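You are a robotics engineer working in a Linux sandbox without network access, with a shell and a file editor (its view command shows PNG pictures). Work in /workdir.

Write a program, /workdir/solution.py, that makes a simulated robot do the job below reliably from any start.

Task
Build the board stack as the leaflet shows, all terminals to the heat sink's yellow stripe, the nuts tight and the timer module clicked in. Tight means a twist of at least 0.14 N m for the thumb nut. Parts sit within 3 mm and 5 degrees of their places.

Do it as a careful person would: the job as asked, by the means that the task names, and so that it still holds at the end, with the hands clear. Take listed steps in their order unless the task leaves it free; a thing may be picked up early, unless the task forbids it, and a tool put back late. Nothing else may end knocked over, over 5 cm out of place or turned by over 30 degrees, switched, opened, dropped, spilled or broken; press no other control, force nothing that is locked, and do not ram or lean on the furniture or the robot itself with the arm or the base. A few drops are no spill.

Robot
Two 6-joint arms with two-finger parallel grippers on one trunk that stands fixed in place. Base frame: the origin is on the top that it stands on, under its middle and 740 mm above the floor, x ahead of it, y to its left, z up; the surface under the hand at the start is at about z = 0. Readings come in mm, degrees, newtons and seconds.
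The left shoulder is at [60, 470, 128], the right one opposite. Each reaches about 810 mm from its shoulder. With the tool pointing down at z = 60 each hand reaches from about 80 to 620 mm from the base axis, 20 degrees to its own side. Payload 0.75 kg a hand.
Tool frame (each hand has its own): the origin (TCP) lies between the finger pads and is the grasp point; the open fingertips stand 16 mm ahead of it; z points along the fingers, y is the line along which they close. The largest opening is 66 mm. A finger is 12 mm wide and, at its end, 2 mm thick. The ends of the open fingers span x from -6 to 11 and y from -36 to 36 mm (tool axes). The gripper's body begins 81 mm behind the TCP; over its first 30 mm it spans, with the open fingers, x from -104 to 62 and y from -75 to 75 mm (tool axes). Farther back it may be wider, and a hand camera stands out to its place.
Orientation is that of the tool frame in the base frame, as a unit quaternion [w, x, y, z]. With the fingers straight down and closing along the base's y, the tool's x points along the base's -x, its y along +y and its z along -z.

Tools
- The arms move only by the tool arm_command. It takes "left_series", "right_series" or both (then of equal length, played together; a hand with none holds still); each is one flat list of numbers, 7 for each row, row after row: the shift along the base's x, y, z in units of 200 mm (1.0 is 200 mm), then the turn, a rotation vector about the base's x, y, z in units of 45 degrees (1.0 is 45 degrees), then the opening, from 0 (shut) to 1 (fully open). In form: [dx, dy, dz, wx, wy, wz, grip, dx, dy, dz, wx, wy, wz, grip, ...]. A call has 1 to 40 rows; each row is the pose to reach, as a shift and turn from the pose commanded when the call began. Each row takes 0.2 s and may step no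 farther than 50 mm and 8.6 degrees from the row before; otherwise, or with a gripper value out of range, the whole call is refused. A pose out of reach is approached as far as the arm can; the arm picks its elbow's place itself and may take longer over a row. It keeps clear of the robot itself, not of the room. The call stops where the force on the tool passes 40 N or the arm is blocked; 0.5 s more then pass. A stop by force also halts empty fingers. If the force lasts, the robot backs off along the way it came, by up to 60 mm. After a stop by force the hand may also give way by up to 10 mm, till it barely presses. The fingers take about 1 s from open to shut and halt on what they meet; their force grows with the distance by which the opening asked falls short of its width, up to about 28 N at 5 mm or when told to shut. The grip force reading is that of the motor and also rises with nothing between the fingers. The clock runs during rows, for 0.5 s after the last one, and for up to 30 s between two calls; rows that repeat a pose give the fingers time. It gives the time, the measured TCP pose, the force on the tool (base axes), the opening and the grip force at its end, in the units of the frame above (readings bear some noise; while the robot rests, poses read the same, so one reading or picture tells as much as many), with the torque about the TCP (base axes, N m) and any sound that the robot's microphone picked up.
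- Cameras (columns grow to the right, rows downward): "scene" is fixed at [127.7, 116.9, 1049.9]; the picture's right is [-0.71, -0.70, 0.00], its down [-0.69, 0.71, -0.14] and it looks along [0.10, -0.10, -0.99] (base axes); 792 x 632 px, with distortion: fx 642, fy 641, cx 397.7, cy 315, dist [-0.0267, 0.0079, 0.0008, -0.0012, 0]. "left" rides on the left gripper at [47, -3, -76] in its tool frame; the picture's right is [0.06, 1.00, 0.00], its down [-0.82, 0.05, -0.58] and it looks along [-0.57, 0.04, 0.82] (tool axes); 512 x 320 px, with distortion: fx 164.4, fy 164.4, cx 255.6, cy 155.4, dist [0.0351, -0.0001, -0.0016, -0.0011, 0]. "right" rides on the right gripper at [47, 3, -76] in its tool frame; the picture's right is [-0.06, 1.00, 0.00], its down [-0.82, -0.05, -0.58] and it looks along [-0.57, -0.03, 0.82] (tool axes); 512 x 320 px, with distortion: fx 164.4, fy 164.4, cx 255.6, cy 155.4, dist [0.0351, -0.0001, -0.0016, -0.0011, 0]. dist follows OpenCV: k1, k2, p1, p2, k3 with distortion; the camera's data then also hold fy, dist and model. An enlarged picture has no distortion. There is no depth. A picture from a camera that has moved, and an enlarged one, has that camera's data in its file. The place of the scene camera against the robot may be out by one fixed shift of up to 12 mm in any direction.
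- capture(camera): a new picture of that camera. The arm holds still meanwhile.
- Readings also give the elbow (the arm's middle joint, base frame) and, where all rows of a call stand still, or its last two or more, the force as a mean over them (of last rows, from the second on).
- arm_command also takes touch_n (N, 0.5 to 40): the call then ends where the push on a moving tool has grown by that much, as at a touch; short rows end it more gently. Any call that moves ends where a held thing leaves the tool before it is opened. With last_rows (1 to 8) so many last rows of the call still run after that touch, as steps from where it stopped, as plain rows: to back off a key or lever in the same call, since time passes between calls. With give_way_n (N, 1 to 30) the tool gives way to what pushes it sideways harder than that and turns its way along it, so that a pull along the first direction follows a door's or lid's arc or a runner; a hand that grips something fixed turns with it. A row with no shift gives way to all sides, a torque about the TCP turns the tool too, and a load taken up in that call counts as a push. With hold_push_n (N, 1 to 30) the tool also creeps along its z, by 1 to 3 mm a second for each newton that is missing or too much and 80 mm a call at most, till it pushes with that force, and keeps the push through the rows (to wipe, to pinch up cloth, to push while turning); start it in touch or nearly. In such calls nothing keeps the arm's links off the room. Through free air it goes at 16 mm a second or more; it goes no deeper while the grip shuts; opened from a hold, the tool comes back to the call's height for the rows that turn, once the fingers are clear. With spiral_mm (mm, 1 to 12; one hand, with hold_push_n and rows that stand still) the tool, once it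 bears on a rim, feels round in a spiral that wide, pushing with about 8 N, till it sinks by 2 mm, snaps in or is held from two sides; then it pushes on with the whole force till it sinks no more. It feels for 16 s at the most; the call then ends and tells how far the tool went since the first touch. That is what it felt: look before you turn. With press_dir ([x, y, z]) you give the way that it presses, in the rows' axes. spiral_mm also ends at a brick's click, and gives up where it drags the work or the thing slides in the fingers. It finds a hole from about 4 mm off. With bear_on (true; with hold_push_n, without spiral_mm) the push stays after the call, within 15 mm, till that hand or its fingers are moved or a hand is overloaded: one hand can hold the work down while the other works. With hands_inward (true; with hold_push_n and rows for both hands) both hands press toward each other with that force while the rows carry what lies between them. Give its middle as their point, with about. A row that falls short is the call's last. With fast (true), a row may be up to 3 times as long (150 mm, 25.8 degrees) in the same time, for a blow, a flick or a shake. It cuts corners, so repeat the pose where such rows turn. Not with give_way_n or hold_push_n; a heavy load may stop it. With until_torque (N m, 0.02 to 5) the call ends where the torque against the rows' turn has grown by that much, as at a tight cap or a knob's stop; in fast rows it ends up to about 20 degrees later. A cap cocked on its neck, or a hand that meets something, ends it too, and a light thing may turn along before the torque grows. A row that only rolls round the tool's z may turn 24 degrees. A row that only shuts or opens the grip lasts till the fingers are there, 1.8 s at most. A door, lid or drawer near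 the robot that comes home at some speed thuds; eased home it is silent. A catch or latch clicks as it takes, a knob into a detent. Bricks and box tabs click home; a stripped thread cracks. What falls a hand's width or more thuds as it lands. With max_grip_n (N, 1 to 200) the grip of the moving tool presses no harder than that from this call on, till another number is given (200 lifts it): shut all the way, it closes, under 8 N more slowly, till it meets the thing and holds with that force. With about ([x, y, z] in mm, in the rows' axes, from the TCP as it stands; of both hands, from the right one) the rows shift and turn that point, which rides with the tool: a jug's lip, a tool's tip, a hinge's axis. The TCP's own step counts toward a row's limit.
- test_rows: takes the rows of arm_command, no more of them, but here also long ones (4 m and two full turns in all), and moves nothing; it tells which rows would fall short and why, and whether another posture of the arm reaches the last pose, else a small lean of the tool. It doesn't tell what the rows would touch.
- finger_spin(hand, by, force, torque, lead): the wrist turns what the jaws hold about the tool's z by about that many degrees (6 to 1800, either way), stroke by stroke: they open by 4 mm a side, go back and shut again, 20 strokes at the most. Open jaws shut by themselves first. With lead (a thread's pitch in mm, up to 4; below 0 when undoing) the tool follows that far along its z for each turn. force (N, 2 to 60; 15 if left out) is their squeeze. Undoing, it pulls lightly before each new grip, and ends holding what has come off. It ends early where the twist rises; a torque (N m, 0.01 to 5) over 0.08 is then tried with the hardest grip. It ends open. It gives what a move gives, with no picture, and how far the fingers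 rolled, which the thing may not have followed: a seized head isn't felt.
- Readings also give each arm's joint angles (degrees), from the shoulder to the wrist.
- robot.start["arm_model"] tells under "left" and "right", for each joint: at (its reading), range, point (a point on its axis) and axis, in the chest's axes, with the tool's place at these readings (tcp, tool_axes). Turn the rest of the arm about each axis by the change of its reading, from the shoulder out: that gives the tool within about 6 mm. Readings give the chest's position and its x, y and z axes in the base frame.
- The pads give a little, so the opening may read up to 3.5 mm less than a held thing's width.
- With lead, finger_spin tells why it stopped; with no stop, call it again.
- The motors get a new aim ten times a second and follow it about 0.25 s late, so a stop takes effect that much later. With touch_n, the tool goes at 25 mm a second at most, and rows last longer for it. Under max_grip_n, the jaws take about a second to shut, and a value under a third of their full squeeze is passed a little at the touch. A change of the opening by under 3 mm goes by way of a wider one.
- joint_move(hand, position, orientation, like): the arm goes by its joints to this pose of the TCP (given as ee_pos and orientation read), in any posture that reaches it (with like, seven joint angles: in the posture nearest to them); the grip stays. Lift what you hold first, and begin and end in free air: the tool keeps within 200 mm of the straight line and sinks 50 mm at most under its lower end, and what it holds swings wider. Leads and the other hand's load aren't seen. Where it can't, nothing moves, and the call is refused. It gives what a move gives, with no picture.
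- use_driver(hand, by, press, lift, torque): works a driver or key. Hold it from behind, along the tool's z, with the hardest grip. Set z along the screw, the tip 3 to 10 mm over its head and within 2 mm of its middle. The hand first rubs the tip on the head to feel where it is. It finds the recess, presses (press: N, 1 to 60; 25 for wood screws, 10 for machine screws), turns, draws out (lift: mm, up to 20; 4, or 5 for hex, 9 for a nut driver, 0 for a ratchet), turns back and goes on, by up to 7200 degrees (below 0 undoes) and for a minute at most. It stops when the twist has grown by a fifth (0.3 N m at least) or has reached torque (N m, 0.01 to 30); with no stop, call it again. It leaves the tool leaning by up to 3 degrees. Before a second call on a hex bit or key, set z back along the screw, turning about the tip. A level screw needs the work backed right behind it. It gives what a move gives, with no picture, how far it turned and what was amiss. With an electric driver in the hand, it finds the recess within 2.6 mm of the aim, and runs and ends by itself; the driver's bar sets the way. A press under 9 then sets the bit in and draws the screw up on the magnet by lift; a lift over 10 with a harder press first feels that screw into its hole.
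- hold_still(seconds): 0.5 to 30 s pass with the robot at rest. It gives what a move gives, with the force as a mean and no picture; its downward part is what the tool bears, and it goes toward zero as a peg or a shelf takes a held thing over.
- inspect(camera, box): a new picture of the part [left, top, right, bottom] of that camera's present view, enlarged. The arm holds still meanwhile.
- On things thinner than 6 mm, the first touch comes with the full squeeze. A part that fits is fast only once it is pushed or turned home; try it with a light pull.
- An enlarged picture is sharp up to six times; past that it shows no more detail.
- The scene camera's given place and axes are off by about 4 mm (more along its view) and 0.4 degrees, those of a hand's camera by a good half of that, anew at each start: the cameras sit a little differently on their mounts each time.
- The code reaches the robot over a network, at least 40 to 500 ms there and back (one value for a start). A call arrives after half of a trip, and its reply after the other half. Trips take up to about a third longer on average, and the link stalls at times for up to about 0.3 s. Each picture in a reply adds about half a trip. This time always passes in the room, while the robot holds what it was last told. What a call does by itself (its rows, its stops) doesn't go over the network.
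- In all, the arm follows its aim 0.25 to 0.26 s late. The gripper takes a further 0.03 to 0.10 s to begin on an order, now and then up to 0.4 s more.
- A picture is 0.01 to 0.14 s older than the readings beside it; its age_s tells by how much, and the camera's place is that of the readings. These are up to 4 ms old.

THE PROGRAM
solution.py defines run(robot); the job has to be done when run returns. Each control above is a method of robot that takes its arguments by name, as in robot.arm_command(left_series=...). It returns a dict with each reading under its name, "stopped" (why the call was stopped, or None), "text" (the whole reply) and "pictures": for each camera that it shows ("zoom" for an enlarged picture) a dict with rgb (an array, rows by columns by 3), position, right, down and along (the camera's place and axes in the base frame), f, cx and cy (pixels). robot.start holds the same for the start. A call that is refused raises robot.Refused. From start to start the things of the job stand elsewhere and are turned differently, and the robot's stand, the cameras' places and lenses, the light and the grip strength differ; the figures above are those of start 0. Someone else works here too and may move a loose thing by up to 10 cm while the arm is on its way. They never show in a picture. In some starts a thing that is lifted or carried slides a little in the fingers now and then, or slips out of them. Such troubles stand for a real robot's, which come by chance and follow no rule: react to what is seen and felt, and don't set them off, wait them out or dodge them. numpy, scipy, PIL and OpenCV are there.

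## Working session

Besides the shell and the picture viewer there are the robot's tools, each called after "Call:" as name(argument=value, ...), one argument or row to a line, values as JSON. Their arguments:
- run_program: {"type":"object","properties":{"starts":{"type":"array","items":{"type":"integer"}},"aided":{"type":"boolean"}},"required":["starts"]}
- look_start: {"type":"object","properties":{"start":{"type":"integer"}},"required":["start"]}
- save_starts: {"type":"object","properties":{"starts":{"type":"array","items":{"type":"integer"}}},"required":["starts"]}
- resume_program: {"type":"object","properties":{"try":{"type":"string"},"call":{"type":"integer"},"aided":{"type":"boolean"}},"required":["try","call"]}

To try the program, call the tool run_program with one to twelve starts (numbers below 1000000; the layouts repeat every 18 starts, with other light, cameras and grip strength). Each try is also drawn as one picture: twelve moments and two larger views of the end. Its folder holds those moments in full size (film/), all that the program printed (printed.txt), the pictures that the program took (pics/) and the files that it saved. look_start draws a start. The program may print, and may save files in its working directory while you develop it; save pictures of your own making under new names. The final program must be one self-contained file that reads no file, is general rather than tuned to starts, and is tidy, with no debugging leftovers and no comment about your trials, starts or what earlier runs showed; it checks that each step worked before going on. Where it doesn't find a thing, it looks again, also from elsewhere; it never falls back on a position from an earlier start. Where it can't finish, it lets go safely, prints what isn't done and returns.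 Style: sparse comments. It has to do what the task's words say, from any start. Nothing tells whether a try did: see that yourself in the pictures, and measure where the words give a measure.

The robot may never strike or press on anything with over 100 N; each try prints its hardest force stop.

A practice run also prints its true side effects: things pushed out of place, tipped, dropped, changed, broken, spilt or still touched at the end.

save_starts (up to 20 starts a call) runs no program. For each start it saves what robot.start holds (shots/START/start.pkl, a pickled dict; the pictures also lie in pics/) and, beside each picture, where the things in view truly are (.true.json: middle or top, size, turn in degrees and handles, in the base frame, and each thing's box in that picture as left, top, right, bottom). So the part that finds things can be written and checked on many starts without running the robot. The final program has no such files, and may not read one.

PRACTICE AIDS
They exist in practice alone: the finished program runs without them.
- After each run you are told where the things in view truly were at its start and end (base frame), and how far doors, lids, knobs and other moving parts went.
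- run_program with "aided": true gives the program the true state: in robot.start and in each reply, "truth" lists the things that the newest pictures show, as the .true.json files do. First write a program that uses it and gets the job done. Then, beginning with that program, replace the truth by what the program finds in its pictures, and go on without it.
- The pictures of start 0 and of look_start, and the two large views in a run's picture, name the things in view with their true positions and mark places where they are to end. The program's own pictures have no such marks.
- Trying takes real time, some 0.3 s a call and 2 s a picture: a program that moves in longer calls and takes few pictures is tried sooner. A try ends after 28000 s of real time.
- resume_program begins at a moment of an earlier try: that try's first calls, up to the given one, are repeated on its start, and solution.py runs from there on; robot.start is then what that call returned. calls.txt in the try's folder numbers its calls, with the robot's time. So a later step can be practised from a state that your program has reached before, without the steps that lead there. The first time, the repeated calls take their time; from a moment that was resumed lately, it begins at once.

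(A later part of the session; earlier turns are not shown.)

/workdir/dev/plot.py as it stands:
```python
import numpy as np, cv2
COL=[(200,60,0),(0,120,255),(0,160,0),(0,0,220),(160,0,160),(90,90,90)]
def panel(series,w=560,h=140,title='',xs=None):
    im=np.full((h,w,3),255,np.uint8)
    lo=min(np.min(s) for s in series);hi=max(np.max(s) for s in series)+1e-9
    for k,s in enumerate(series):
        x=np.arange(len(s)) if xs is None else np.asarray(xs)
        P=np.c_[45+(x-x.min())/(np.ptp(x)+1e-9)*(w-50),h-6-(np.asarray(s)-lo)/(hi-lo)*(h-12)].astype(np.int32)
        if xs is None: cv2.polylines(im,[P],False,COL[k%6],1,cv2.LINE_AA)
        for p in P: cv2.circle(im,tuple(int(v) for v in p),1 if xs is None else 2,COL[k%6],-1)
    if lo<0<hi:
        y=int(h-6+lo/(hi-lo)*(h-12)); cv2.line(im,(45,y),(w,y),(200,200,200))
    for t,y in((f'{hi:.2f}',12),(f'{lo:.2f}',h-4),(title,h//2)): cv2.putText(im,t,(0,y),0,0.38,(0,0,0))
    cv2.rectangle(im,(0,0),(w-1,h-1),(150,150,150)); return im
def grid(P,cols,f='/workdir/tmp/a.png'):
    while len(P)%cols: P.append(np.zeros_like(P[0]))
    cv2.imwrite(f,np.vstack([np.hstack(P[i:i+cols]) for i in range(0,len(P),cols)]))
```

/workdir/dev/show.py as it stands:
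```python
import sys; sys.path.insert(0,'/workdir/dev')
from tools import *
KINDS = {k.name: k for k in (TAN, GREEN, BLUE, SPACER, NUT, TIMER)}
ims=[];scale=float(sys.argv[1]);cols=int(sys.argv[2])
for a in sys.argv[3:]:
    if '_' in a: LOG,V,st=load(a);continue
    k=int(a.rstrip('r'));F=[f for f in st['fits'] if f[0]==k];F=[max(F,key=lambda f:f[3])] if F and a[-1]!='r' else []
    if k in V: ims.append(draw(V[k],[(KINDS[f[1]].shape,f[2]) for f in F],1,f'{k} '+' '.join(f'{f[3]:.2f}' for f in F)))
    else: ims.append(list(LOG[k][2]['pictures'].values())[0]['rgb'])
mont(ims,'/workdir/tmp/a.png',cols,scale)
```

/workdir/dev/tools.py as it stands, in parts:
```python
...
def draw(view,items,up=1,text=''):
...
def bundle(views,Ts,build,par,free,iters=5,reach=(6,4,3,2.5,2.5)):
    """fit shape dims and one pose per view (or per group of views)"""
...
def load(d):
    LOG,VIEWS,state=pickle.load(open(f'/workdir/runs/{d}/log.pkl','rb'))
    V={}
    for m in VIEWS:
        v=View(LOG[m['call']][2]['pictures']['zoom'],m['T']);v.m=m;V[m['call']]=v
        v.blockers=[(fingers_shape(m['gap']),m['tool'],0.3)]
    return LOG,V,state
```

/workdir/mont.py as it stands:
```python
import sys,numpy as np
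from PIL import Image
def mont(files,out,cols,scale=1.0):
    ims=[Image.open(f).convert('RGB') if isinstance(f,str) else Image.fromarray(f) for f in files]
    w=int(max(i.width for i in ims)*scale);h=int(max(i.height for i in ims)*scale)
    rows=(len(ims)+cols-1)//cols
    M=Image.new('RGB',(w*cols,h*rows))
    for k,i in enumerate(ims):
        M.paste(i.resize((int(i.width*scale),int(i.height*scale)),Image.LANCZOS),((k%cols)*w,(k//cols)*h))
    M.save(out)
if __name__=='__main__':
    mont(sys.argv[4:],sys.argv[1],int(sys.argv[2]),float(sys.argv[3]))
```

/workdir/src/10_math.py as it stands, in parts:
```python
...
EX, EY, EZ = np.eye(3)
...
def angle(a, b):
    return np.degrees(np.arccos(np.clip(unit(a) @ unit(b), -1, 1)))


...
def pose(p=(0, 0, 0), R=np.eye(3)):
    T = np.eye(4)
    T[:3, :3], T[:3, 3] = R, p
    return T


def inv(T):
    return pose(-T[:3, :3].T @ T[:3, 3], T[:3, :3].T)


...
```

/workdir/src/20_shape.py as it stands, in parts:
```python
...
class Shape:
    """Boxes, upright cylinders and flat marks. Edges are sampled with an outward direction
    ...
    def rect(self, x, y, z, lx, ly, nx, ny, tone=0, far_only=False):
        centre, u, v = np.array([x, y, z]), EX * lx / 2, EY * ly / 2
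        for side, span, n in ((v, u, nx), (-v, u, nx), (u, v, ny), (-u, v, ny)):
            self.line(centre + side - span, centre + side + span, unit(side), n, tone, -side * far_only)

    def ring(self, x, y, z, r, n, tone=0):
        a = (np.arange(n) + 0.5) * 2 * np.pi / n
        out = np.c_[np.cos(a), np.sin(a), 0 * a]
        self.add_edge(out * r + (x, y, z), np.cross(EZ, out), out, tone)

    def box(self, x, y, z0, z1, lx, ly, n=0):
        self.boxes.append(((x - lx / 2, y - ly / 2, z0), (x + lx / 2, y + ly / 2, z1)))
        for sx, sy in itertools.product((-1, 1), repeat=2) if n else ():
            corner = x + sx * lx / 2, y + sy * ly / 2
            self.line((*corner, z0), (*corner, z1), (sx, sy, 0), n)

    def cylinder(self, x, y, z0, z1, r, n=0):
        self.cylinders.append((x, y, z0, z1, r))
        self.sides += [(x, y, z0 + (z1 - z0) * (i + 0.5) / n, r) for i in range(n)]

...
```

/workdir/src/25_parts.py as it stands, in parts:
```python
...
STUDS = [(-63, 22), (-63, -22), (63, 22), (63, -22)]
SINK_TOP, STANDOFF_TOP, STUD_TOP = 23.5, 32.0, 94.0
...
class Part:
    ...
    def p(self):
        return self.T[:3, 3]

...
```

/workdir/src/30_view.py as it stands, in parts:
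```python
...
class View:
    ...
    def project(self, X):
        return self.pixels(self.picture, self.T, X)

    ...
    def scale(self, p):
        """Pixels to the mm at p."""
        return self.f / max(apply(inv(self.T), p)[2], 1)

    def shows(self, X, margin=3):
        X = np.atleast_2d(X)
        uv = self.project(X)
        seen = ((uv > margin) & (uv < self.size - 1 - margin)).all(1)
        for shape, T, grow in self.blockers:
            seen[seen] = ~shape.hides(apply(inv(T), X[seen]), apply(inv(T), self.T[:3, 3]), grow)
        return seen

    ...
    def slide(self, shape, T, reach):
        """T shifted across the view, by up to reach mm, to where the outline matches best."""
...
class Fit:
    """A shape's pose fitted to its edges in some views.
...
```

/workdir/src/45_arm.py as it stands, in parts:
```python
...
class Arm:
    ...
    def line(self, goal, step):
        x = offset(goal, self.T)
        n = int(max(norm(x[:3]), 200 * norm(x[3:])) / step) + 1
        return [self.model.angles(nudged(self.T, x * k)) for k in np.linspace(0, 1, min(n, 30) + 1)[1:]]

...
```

```bash
cd /workdir; cut -c1-330 runs/015_start1/say.txt
```

```text
   0.0 c0 STEP 15 timer module (0, 12.0, 101.0)
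   0.0 c0   plan timer module [136.  24.  16.] left 1.27  leans 0 0 [263.  32. 117.]
 433.7 c1   move left [139.  24.  87.] [-0.11 -0.9   1.53  0.14  0.07  0.13]
 433.7 c2   fit_part timer module 0.77 95 [133.1  28.8  13.1] yaw -161.5 tilt 1.0 TRUTH timer module [141.0, 34.0, 14.0] yaw -162.0 tilt 0
 433.7 c2   plan timer module [133.  29.  13.] left 0.42  leans 0 0 [263.  37. 117.]
 436.1 c3   move left [135.  29.  56.] [ 0.43 -0.18  0.37  0.18 -0.26 -0.13]
 438.5 c4   settle [ 0.91  1.66 -0.13  0.37  0.01  0.11] elbow 81
 438.5 c5   refit timer module 0.73 72 [ 1.12 -0.17 -0.25 -0.11  0.18  0.03] TRUTH timer module [141.0, 34.0, 14.0] yaw -162.0 tilt 0
 438.5 c5   fit_part timer module 0.81 83 [137.2  26.   13.2] yaw 18.3 tilt 90.0 TRUTH timer module [141.0, 34.0, 14.0] yaw -162.0 tilt 0
 438.5 c5 TROUBLE the timer module has moved
 438.5 c5   plan timer module [137.  26.  13.] left 28.52  leans 24 65 [252.  35. 108.]
 444.2 c6   move left [131.  44.  78.] [-0.43  0.43 -1.01  0.    0.06  0.06]
 444.2 c7   refit timer module 0.69 75 [-2.29 -1.1   3.66  0.07 -0.14 -0.49] TRUTH timer module [141.0, 34.0, 14.0] yaw -162.0 tilt 0
 444.2 c7   fit_part timer module 0.96 104 [133.8  28.6  14.8] yaw -161.8 tilt 1.3 TRUTH timer module [141.0, 34.0, 14.0] yaw -162.0 tilt 0
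 444.2 c7   plan timer module [134.  29.  15.] left 1.20  leans 1 0 [263.  37. 117.]
 447.5 c8   move left [136.  30.  58.] [-0.67 -0.58  1.18 -0.25 -0.05  0.02]
 449.9 c9   settle [-0.25 -0.38  3.3  -0.12 -0.15  0.14] elbow 82
 449.9 c10   refit timer module 0.73 72 [ 0.45 -0.13 -1.67  0.06  0.04 -0.31] TRUTH timer module [141.0, 34.0, 14.0] yaw -162.0 tilt 0
 449.9 c10   fit_part timer module 0.68 70 [137.   26.   12.1] yaw 18.2 tilt 89.9 TRUTH timer module [141.0, 34.0, 14.0] yaw -162.0 tilt 0
 454.5 c11   glide [ 0.66  0.09 -1.63  0.12  0.3  -0.28] F [-0.3, -0.3, 1.9] gap 39.80
 455.7 c12   grip 0.00 -> 19.90 33.30
 457.3 c13   glide [ 1.27 -0.27 -3.09  0.46  0.07  0.13] F [-0.1, 1.1, -4.3] gap 19.90
 459.9 c14   move left [263.  37. 157.] [-0.04  0.4   0.5  -0.19  0.18 -0.31]
 459.9 c15   refit timer module 0.85 80 [-0.6  -0.2  -0.13 -0.04  0.58 -0.1 ] TRUTH timer module [271.0, 39.0, 143.0] yaw -90.0 tilt 1
 459.9 c15   refit timer module 0.82 77 [-0.48 -0.82  0.43 -2.54  0.41 -0.55] TRUTH timer module [271.0, 39.0, 143.0] yaw -90.0 tilt 1
 459.9 c15   refit timer module 0.79 76 [-0.32 -1.07  1.26  1.78  0.01  0.26] TRUTH timer module [271.0, 39.0, 143.0] yaw -90.0 tilt 1
 462.7 c16   settle [ 0.26 -0.85 -0.69 -0.29 -0.18  0.11] elbow 63
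 462.7 c17   refit timer module 0.84 79 [ 0.   -0.01  0.03 -0.04 -0.04 -0.11] TRUTH timer module [272.0, 39.0, 125.0] yaw -90.0 tilt 0
 462.7 c17   refit timer module 0.84 79 [ 0.1  -0.64  0.6  -2.51 -0.05 -0.26] TRUTH timer module [272.0, 39.0, 125.0] yaw -90.0 tilt 0
 462.7 c17   refit timer module 0.74 71 [ 0.29 -0.83  1.18 -0.23 -0.77  0.17] TRUTH timer module [272.0, 39.0, 125.0] yaw -90.0 tilt 0
 462.7 c18   refit blue board 0.94 131 [-0.1   1.49  0.38  0.11  0.17 -0.03] TRUTH stacking board [258.0, 42.0, 94.0] yaw -90.0 tilt 0
 472.8 c22   settle [-0.64  0.59 -0.96  0.27  0.2   0.14] elbow 64
 472.8 c22 hover [-0.68  0.66 11.02  0.27  0.2   0.14] F [-0.3, -0.7, 0.6] gap 19.90 [([259.0, 41.0, 94.0], -90.0, 0, [85.0, 103.0]), ([271.0, 43.0, 113.0], -90.0, 1, [99.0, 128.0])]  []
 474.1 c24   glide [-0.45 -0.32  0.33  0.03 -0.04  0.12] F [1.0, -1.3, 2.5] gap 19.90
 474.1 c24 down 8 [-0.43 -0.32  8.32  0.03 -0.04  0.12] F [1.0, -1.3, 2.5] gap 19.90 [([259.0, 41.0, 94.0], -90.0, 0, [85.0, 103.0]), ([271.0, 42.0, 110.0], -90.0, 0, [96.0, 125.0])]  []
 475.1 c25   glide [-0.67 -0.01 -0.01 -0.13  0.13  0.1 ] F [1.5, -2.6, 4.7] gap 19.90
 475.1 c25 down 6 [-0.7  -0.05  6.   -0.13  0.13  0.1 ] F [1.5, -2.6, 4.7] gap 19.90 [([259.0, 41.0, 94.0], -90.0, 0, [85.0, 103.0]), ([271.0, 42.0, 108.0], -90.0, 1, [94.0, 122.0])]  []
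 476.1 c26   glide [-0.56 -0.01  1.81 -0.05  0.04  0.1 ] F [0.4, -1.4, 4.0] gap 19.90
 476.1 c26 down 4 [-0.57 -0.03  5.82 -0.05  0.04  0.1 ] F [0.4, -1.4, 4.0] gap 19.90 [([259.0, 42.0, 94.0], -90.0, 0, [85.0, 103.0]), ([271.0, 42.0, 108.0], -90.0, 1, [93.0, 122.0])]  []
 477.2 c27   glide [-0.38 -0.52  2.99 -0.3  -0.04  0.08] F [-0.9, 0.1, 6.1] gap 19.90
 477.2 c27 down 2 [-0.36 -0.6   5.01 -0.3  -0.04  0.08] F [-0.9, 0.1, 6.1] gap 19.90 [([259.0, 41.0, 94.0], -90.0, 0, [85.0, 103.0]), ([271.0, 41.0, 107.0], -90.0, 0, [93.0, 121.0])]  []
 478.4 c28   glide [-0.09 -0.92  4.47 -0.46 -0.03  0.08] F [-1.0, -0.4, 5.8] gap 19.90
 478.4 c28 down 0 [-0.08 -1.04  4.5  -0.46 -0.03  0.08] F [-1.0, -0.4, 5.8] gap 19.90 [([259.0, 41.0, 94.0], -90.0, 0, [85.0, 103.0]), ([272.0, 41.0, 107.0], -90.0, 0, [92.0, 121.0])]  []
 479.8 c29   glide [-0.09 -1.52  5.16 -0.54 -0.11  0.07] F [1.6, -1.0, 10.0] gap 19.90
 479.8 c29 down -2 [-0.06 -1.67  3.2  -0.54 -0.11  0.07] F [1.6, -1.0, 10.0] gap 19.90 [([259.0, 41.0, 94.0], -90.0, 0, [85.0, 103.0]), ([272.0, 40.0, 105.0], -90.0, 0, [91.0, 120.0])]  []
 481.2 c30   glide [-0.   -1.42  5.56 -0.62 -0.19  0.05] F [0.3, -1.6, 10.4] gap 19.90
 481.2 c30 down -4 [ 0.05 -1.59  1.6  -0.62 -0.19  0.05] F [0.3, -1.6, 10.4] gap 19.90 [([260.0, 41.0, 94.0], -90.0, 0, [85.0, 103.0]), ([272.0, 40.0, 104.0], -90.0, 0, [89.0, 118.0])]  []
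 481.2 c31   refit timer module 0.81 76 [-0.02  0.05 -0.12 -0.04 -0.06  0.06] TRUTH timer module [272.0, 40.0, 104.0] yaw -90.0 tilt 0
 481.2 c31   refit timer module 0.84 79 [ 0.1  -0.58  0.5  -2.43 -0.14 -0.21] TRUTH timer module [272.0, 40.0, 104.0] yaw -90.0 tilt 0
 481.2 c31   refit timer module 0.72 68 [ 0.28 -0.91  1.21 -0.4  -0.77  0.38] TRUTH timer module [272.0, 40.0, 104.0] yaw -90.0 tilt 0
 483.9 c32 STOPPED arm_command stopped in row 5 (left hand): it sank and bears again, or is held from two sides; the commanded pose is now the measured one
 483.9 c32 SOUND heard: snap
 483.9 c32 spiral [ 0.12 -2.33  0.21  0.21 -0.73 -0.17] F [0.2, -1.7, 7.7] gap 19.90 [([260.0, 40.0, 94.0], -90.0, 0, [85.0, 103.0]), ([272.0, 40.0, 102.0], -90.0, 1, [87.0, 116.0])] ['the left tool went since the first touch: [-0.1, -0.2, -1.8]', 'heard: snap'] ['heard']
 483.9 c33   refit timer module 0.83 78 [-0.09  0.24 -0.48 -1.25  0.04  0.13] TRUTH timer module [271.0, 40.0, 102.0] yaw -90.0 tilt 1
 483.9 c33   refit timer module 0.82 77 [-0.   -0.36  0.07 -3.78  0.01  0.02] TRUTH timer module [271.0, 40.0, 102.0] yaw -90.0 tilt 1
 483.9 c33   refit timer module 0.86 83 [ 0.11 -1.11  1.49 -0.44  0.1   0.95] TRUTH timer module [271.0, 40.0, 102.0] yaw -90.0 tilt 1
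 485.2 c34   grip 31.90 -> 31.70 0.00
 486.4 c35   glide [-0.6   0.98 -4.43  0.91  0.37 -0.05] F [-0.8, 0.6, -3.4] gap 31.70
 486.4 c35 free [ -0.59   2.98  40.68  -0.24 179.77  -0.27] F [-0.8, 0.6, -3.4] gap 31.70 [([259.0, 40.0, 94.0], -90.0, 0, [85.0, 103.0]), ([271.0, 40.0, 102.0], -90.0, 0, [88.0, 116.0])]  []
 486.4 c36   refit timer module 0.82 80 [ 0.63 -1.67  0.22 -0.33 -0.5   0.37] TRUTH timer module [271.0, 40.0, 102.0] yaw -90.0 tilt 0
 486.4 c36 1622, in install
    _install(self, kind, at)
    ~~~~~~~~^^^^^^^^^^^^^^^^
  File "solution.py", line 1495, in install
    {NUT: self.screw_on, TIMER: self.plug_in}.get(kind, self.stack_up)(move.arm, move.put, goal)
    ~~~~~~~~~~~~~~~~~~~~~~~~~~~~~~~~~~~~~~~~~~~~~~~~~~~~~~~~~~~~~~~~~~^^^^^^^^^^^^^^^^^^^^^^^^^^
  File "solution.py", line 1688, in plug_in
    raise Lost('end')
<run_path>.Lost: end
```

```bash
cd /workdir; python3 dev/show.py 1 3 015_start1 2 5r 7 10 15 23r 36 014_start1 11 23r
```

```text
(no output)
```

View /workdir/tmp/a.png

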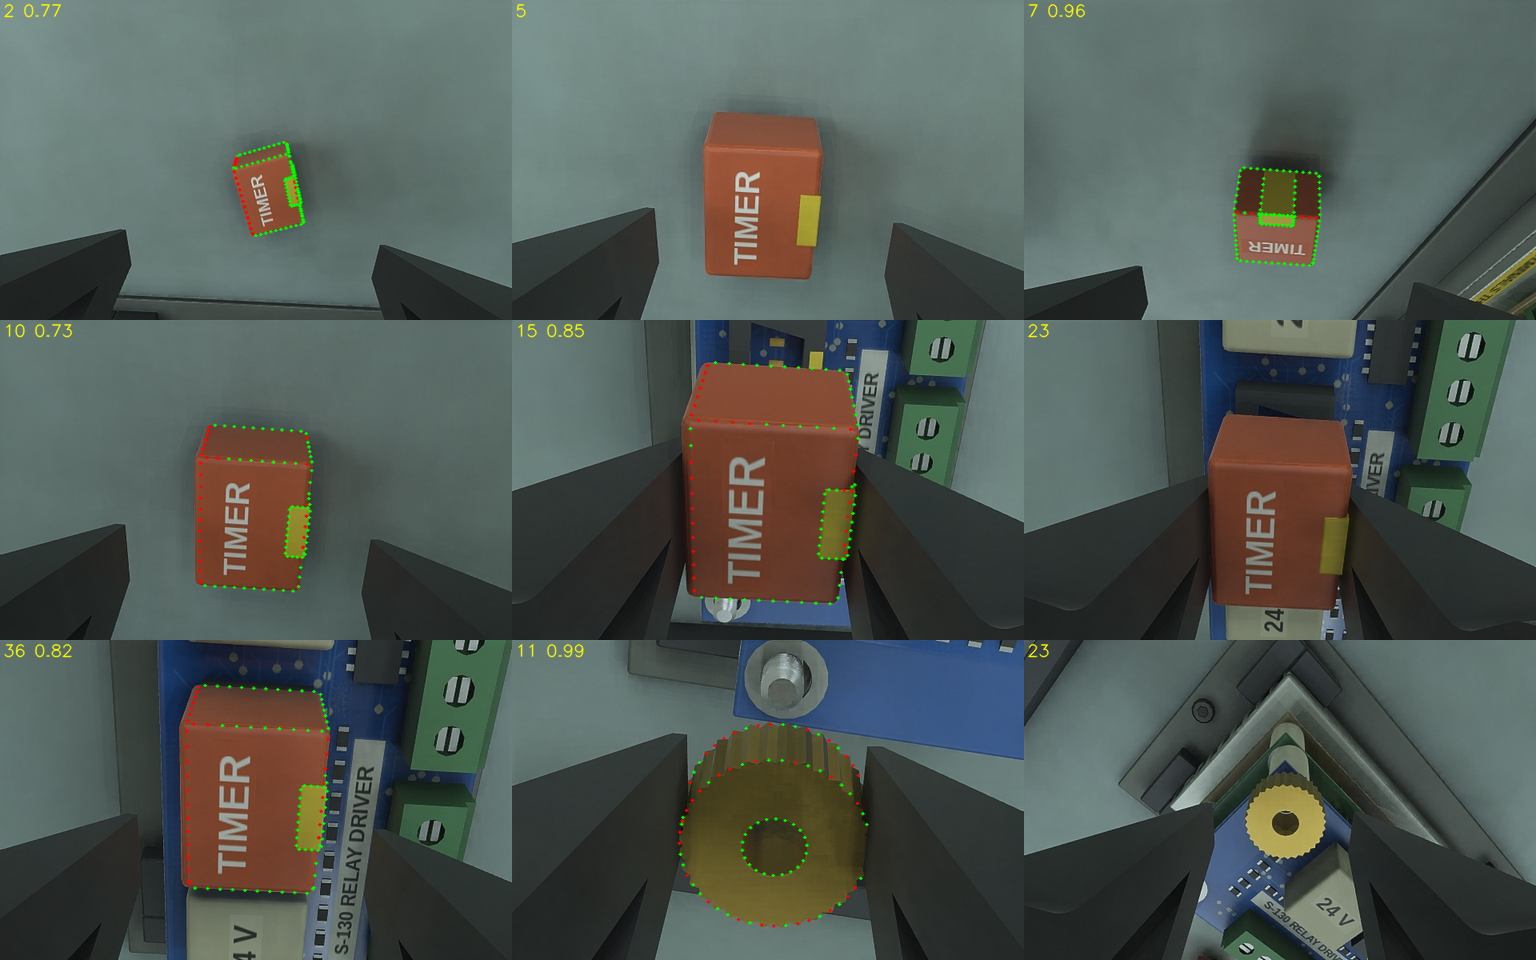

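```bash
cd /workdir; cat > tmp/tim.py <<'E'
import sys; sys.path.insert(0,'dev')
from tools import *
LOG,V,st=load('015_start1')
def build(p):
    s = Shape(slack=0.7)
    s.box(0, 0, p['z0'], 13.7, p['lx'], p['ly'], 7)
    s.rect(0, 0, 13.7, p['lx'], p['ly'], 12, 10)
    s.rect(0, 0, p['z0'], p['lx'], p['ly'], 12, 10)
    s.rect(0, (p['m0']+p['m1'])/2, 14.2, p['mw'], p['m1']-p['m0'], 8, 4)
    for x in (-p['mw']/2, p['mw']/2):
        s.line((x, p['m0'], -4), (x, p['m0'], 14), (x, 0, 0), 6)
    return s
calls=[2,5,7,10,15,31,36]
Ts=[[f for f in st['fits'] if f[0]==k and f[2][2,2]>0.9][0][2] for k in calls]
par=dict(lx=25.7,ly=19.9,z0=-8,m0=-10.2,m1=-6.4,mw=10)
par,Ts=bundle([V[k] for k in calls],Ts,build,par,['ly','z0','m0','m1','mw'],8,(12,10,8,6,4,3))
for k,T in zip(calls,Ts): print(k,T[:3,3],angle(T[:3,2],EZ),(inv(V[k].m['tool'])@T)[:3,3])
mont([draw(V[k],[(build(par),T)]) for k,T in zip(calls,Ts)][1:],'tmp/a.png',3,1)
E
python3 tmp/tim.py
```

```text
median px 0.271 ly=20.79(0.05), z0=-7.67(0.25), m0=-10.78(0.03), m1=-7.06(0.03), mw=10.20(0.06)
2 [133.65  28.59  11.76] 1.2168163959661522 [ 4.39  4.82 76.2 ]
5 [134.31  28.17  13.01] 1.3018497831239866 [ 3.43 -2.73 40.79]
7 [134.27  27.14  13.1 ] 0.3556229836903578 [ 9.76 -1.51 65.88]
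10 [134.22  28.41  13.21] 1.4395105469968754 [ 2.44  0.74 45.9 ]
15 [264.21  34.37 141.48] 0.6558706445675451 [ 3.54  0.17 15.83]
31 [264.68  35.11 102.18] 0.98559941813339 [ 3.49  0.18 15.94]
36 [264.55  34.53 101.08] 0.6161636537647338 [ 4.92 -0.84 40.9 ]
```

View /workdir/tmp/a.png

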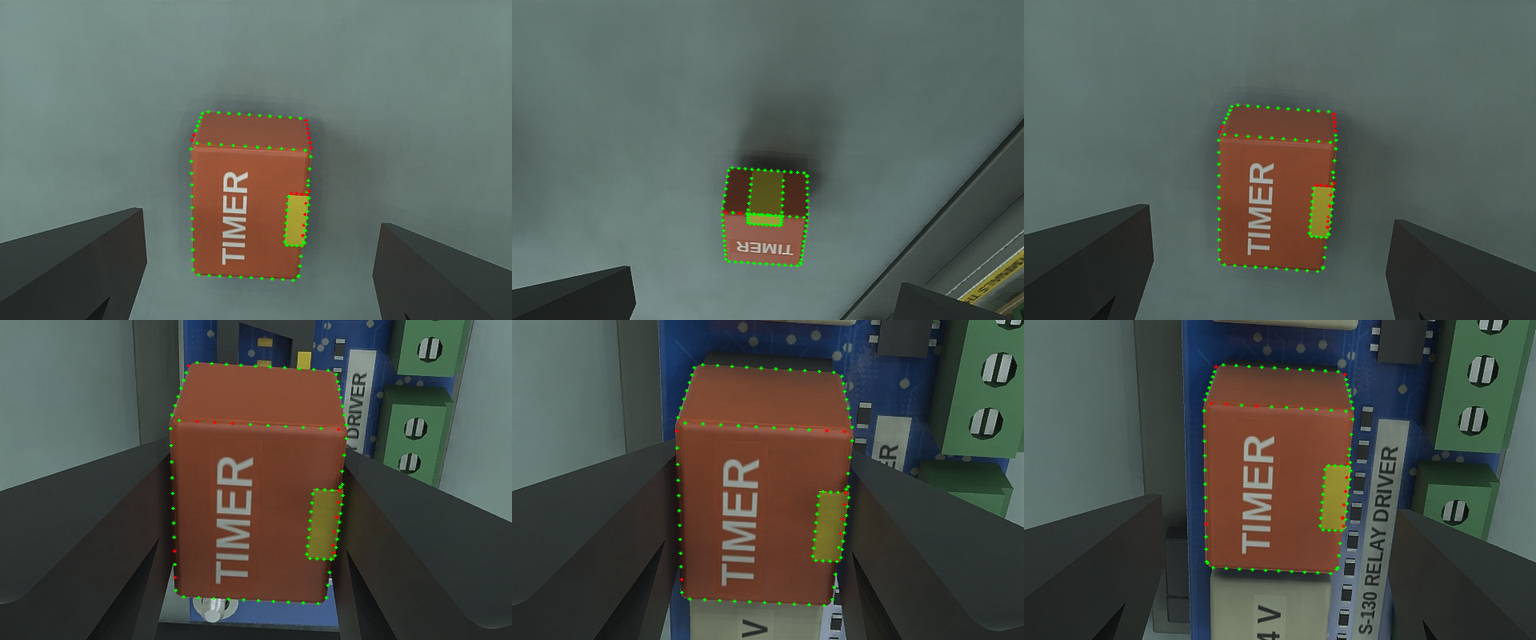

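```bash
cd /workdir; grep -h ' sink ' runs/011_start1/say.txt runs/011_start7/say.txt | cut -c1-150 | awk 'NR%19>8||NR%19==0'; tail -12 runs/011_start0/say.txt | head -1; grep -B8 -A1 STOPPED runs/011_start0/say.txt | cut -c1-200; grep -c . runs/011_start0/calls.txt; grep STEP runs/011_start0/say.txt; python3 - <<'E'
import sys; sys.path.insert(0,'dev')
from tools import *
LOG,V,st=load('011_start0')
for n,k,r in LOG[-3:]: print(r['t'],r['left_ee_pos'],r['left_finger_gap'],r['left_gripper_force'],r.get('heard'))
E
```

```text
  74.2 c51 sink 0.96 218 off [ 0.51 -0.06  0.29 -0.35  0.08  0.  ] res [-0.23 -0.37 -0.3   0.22 -0.02 -0.01]
 108.8 c73 sink 0.82 213 off [ 0.44 -0.26 -0.73 -0.25  0.03 -0.1 ] res [-0.34 -0.22  0.81  0.19 -0.03  0.08]
 138.0 c94 sink 0.84 203 off [ 0.24  0.52  0.54 -0.22 -0.05 -0.24] res [-0.36 -0.71 -0.19  0.17  0.02  0.21]
 172.5 c117 sink 0.90 149 off [ 0.32 -0.33 -0.33 -0.54  0.18  0.  ] res [-0.33 -0.63 -0.05  0.45 -0.14 -0.03]
 207.8 c140 sink 0.90 173 off [ 0.33 -0.47  0.2  -0.33  0.24 -0.13] res [-0.43 -0.3  -0.55  0.27 -0.19  0.1 ]
 242.0 c162 sink 0.96 102 off [-0.26  0.45  0.42 -0.16  0.28 -0.06] res [-0.28 -0.54 -0.42  0.14 -0.2   0.05]
 269.7 c182 sink 0.91 83 off [ 0.18 -0.48  0.45 -0.13  0.41 -0.04] res [-0.73 -0.03 -0.14  0.12 -0.33  0.03]
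 347.3 c232 sink 0.89 82 off [-0.24 -0.62 -0.19 -0.18  0.35  0.07] res [-0.48  0.16  0.12  0.13 -0.29 -0.06]
 386.1 c257 sink 0.94 101 off [-0.45 -0.38  1.23  0.1   1.37  0.07] res [-2.49  0.51 -1.5  -0.09 -1.32 -0.07]
   5.0 c5 sink 0.96 362 off [12.58 -0.8  -0.63  0.32 -1.8   0.02] res [ 0.  0. -0. -0.  0. -0.]
  10.0 c8 sink 0.93 273 off [-0.38 -0.85 -0.72 -0.15 -0.03 -0.15] res [ 0.01 -0.    0.06 -0.    0.01  0.03]
 142.7 c93 sink 0.89 116 off [ 0.13  0.63 -0.28  0.09 -0.12 -0.06] res [ 0.05 -0.23  0.18 -0.08  0.1   0.06]
 177.7 c118 sink 0.90 146 off [-0.27 -0.53  0.27 -0.43 -0.37 -0.  ] res [ 0.69 -0.53 -0.89  0.4   0.31  0.02]
 208.6 c139 sink 0.85 120 off [-0.07 -0.87 -0.33 -0.04 -0.02 -0.13] res [0.24 0.46 0.24 0.02 0.03 0.11]
 245.9 c161 sink 0.88 96 off [ 0.34 -0.9   0.55 -0.05 -0.03 -0.02] res [-0.17  0.56 -0.47  0.05  0.04  0.01]
 284.4 c184 sink 0.93 99 off [-0.01  0.9   0.39  0.59 -0.23 -0.33] res [-0.12  0.56 -0.96 -0.45  0.13  0.28]
 312.3 c204 sink 0.98 121 off [-0.21  0.61 -0.43  0.05  0.11 -0.12] res [-0.21 -0.41  0.32 -0.01 -0.12  0.11]
 353.4 c234 sink 0.91 109 off [ 0.33 -0.1   0.66  0.25  0.36 -0.23] res [-0.7   0.7  -0.18 -0.25 -0.32  0.21]
 381.8 c254 sink 0.97 101 off [-0.01  0.12  1.41  0.86  0.44  0.04] res [-0.9   1.67 -0.68 -0.82 -0.41 -0.04]
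  File "solution.py", line 1448, in thread_on
  83.1 c52   fit_part spacer 0.76 68 [236.8 132.8  14.8] yaw 0.0 tilt 0.3 TRUTH spacer [235.0, 135.0, 12.0] yaw -120.0 tilt 0
  83.1 c52   plan spacer [237. 133.  15.] left 0.02  leans 0 0 [382. 147.  61.]
  85.0 c53   move left [236. 130.  57.] [-1.35  1.89  4.24 -0.25 -0.12 -0.12]
  87.5 c54   settle [-0.87  1.59  3.54 -0.32 -0.03  0.03] elbow 98
  87.5 c55   refit spacer 0.82 73 [-0.02  0.31 -0.52 -0.2  -0.06  0.05] TRUTH spacer [235.0, 135.0, 12.0] yaw -120.0 tilt 0
  89.8 c56   glide [-0.15  0.84 -0.28  0.45 -0.08  0.02] F [1.1, -1.1, 2.4] gap 28.20
  91.1 c57   grip 0.00 -> 10.70 27.80
  92.7 c58   glide [-0.07 -0.13 -0.73  0.14 -0.04  0.03] F [-1.3, 0.7, -3.3] gap 10.70
  94.1 c59 STOPPED arm_command stopped in row 4 (left hand): the held thing left the tool; the commanded pose is now the measured one
  94.1 c59 TROUBLE the arm was stopped: stopped in row 4 (left hand): the held thing left the tool; the commanded pose is now the measured one
59
  43.5 c30 STEP 0 tan board (0, 0, 34.0)
  80.9 c50 STEP 1 spacer (-63, 22, 46.0)
91.1 [232.4, 136.4, 31.0] 10.7 27.8 None
92.7 [232.1, 136.1, 75.3] 10.7 27.8 None
94.1 [252.4, 136.1, 101.9] 0.0 21.3 None
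```

```bash
cd /workdir; cat > tmp/stud.py <<'E'
import sys; sys.path.insert(0,'dev')
from tools import *
def build(p):
    s = Shape()
    s.cylinder(0,0,-6.5,p['zc'],p['r'],10)
    s.ring(0,0,0,p['rt'],20)
    s.ring(0,0,p['zc'],p['r'],20)
    return s
par=dict(zc=-1,r=2.85,rt=2.0)
ims=[];views=[];Ts=[]
for d,calls in (('011_start1',[305,290]),('011_start7',[304,273]),('013_start1',[11]),('014_start1',[11]),('015_start1',[15,18])):
    LOG,V,st=load(d)
    for k in calls:
      if k not in V: continue
      v=V[k]
      for x,y in STUDS:
        T=st['sink']@pose((x,y,STUD_TOP))
        if not v.shows(T[:3,3],15)[0]: continue
        sh=build(par)
        f=Fit([v],sh,T,(2,2,0.1,0.1,0.1,0.1),0.5,v.slide(sh,T,2.5))
        print(d,k,f.share,f.count,f.T[:3,3]-T[:3,3],v.scale(T[:3,3]))
        up=int(round(20/v.scale(T[:3,3])));u=(v.project(T[:3,3])*up).astype(int)
        for items in ([],[(sh,f.T)]):
            im=np.pad(draw(v,items,up),((150,150),(150,150),(0,0)));ims.append(im[u[1]:u[1]+240,u[0]+50:u[0]+250])
mont(ims,'tmp/a.png',8,1)
E
python3 tmp/stud.py
```

```text
011_start1 305 0.9411764705882353 32 [-0.03  1.02  0.  ] 6.925267766216938
011_start1 290 0.7 42 [0.38 0.27 0.  ] 1.6882014802240506
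011_start1 290 0.75 45 [ 0.33  0.49 -0.  ] 1.7074246863283875
011_start7 304 0.45 27 [-0.26  1.25 -0.  ] 7.52328720885938
011_start7 273 0.5833333333333334 35 [-0.15 -0.39  0.  ] 1.7339626698339716
011_start7 273 0.7 42 [-0.17  0.02  0.  ] 1.753521997803619
013_start1 11 0.7666666666666667 46 [0.39 0.93 0.01] 7.077883199218934
014_start1 11 0.8 48 [0.22 1.17 0.  ] 7.406545021043448
015_start1 15 0.8166666666666667 49 [0.52 0.21 0.  ] 3.950552855276602
015_start1 18 0.7333333333333333 44 [0.61 0.61 0.  ] 1.7743833338061692
```

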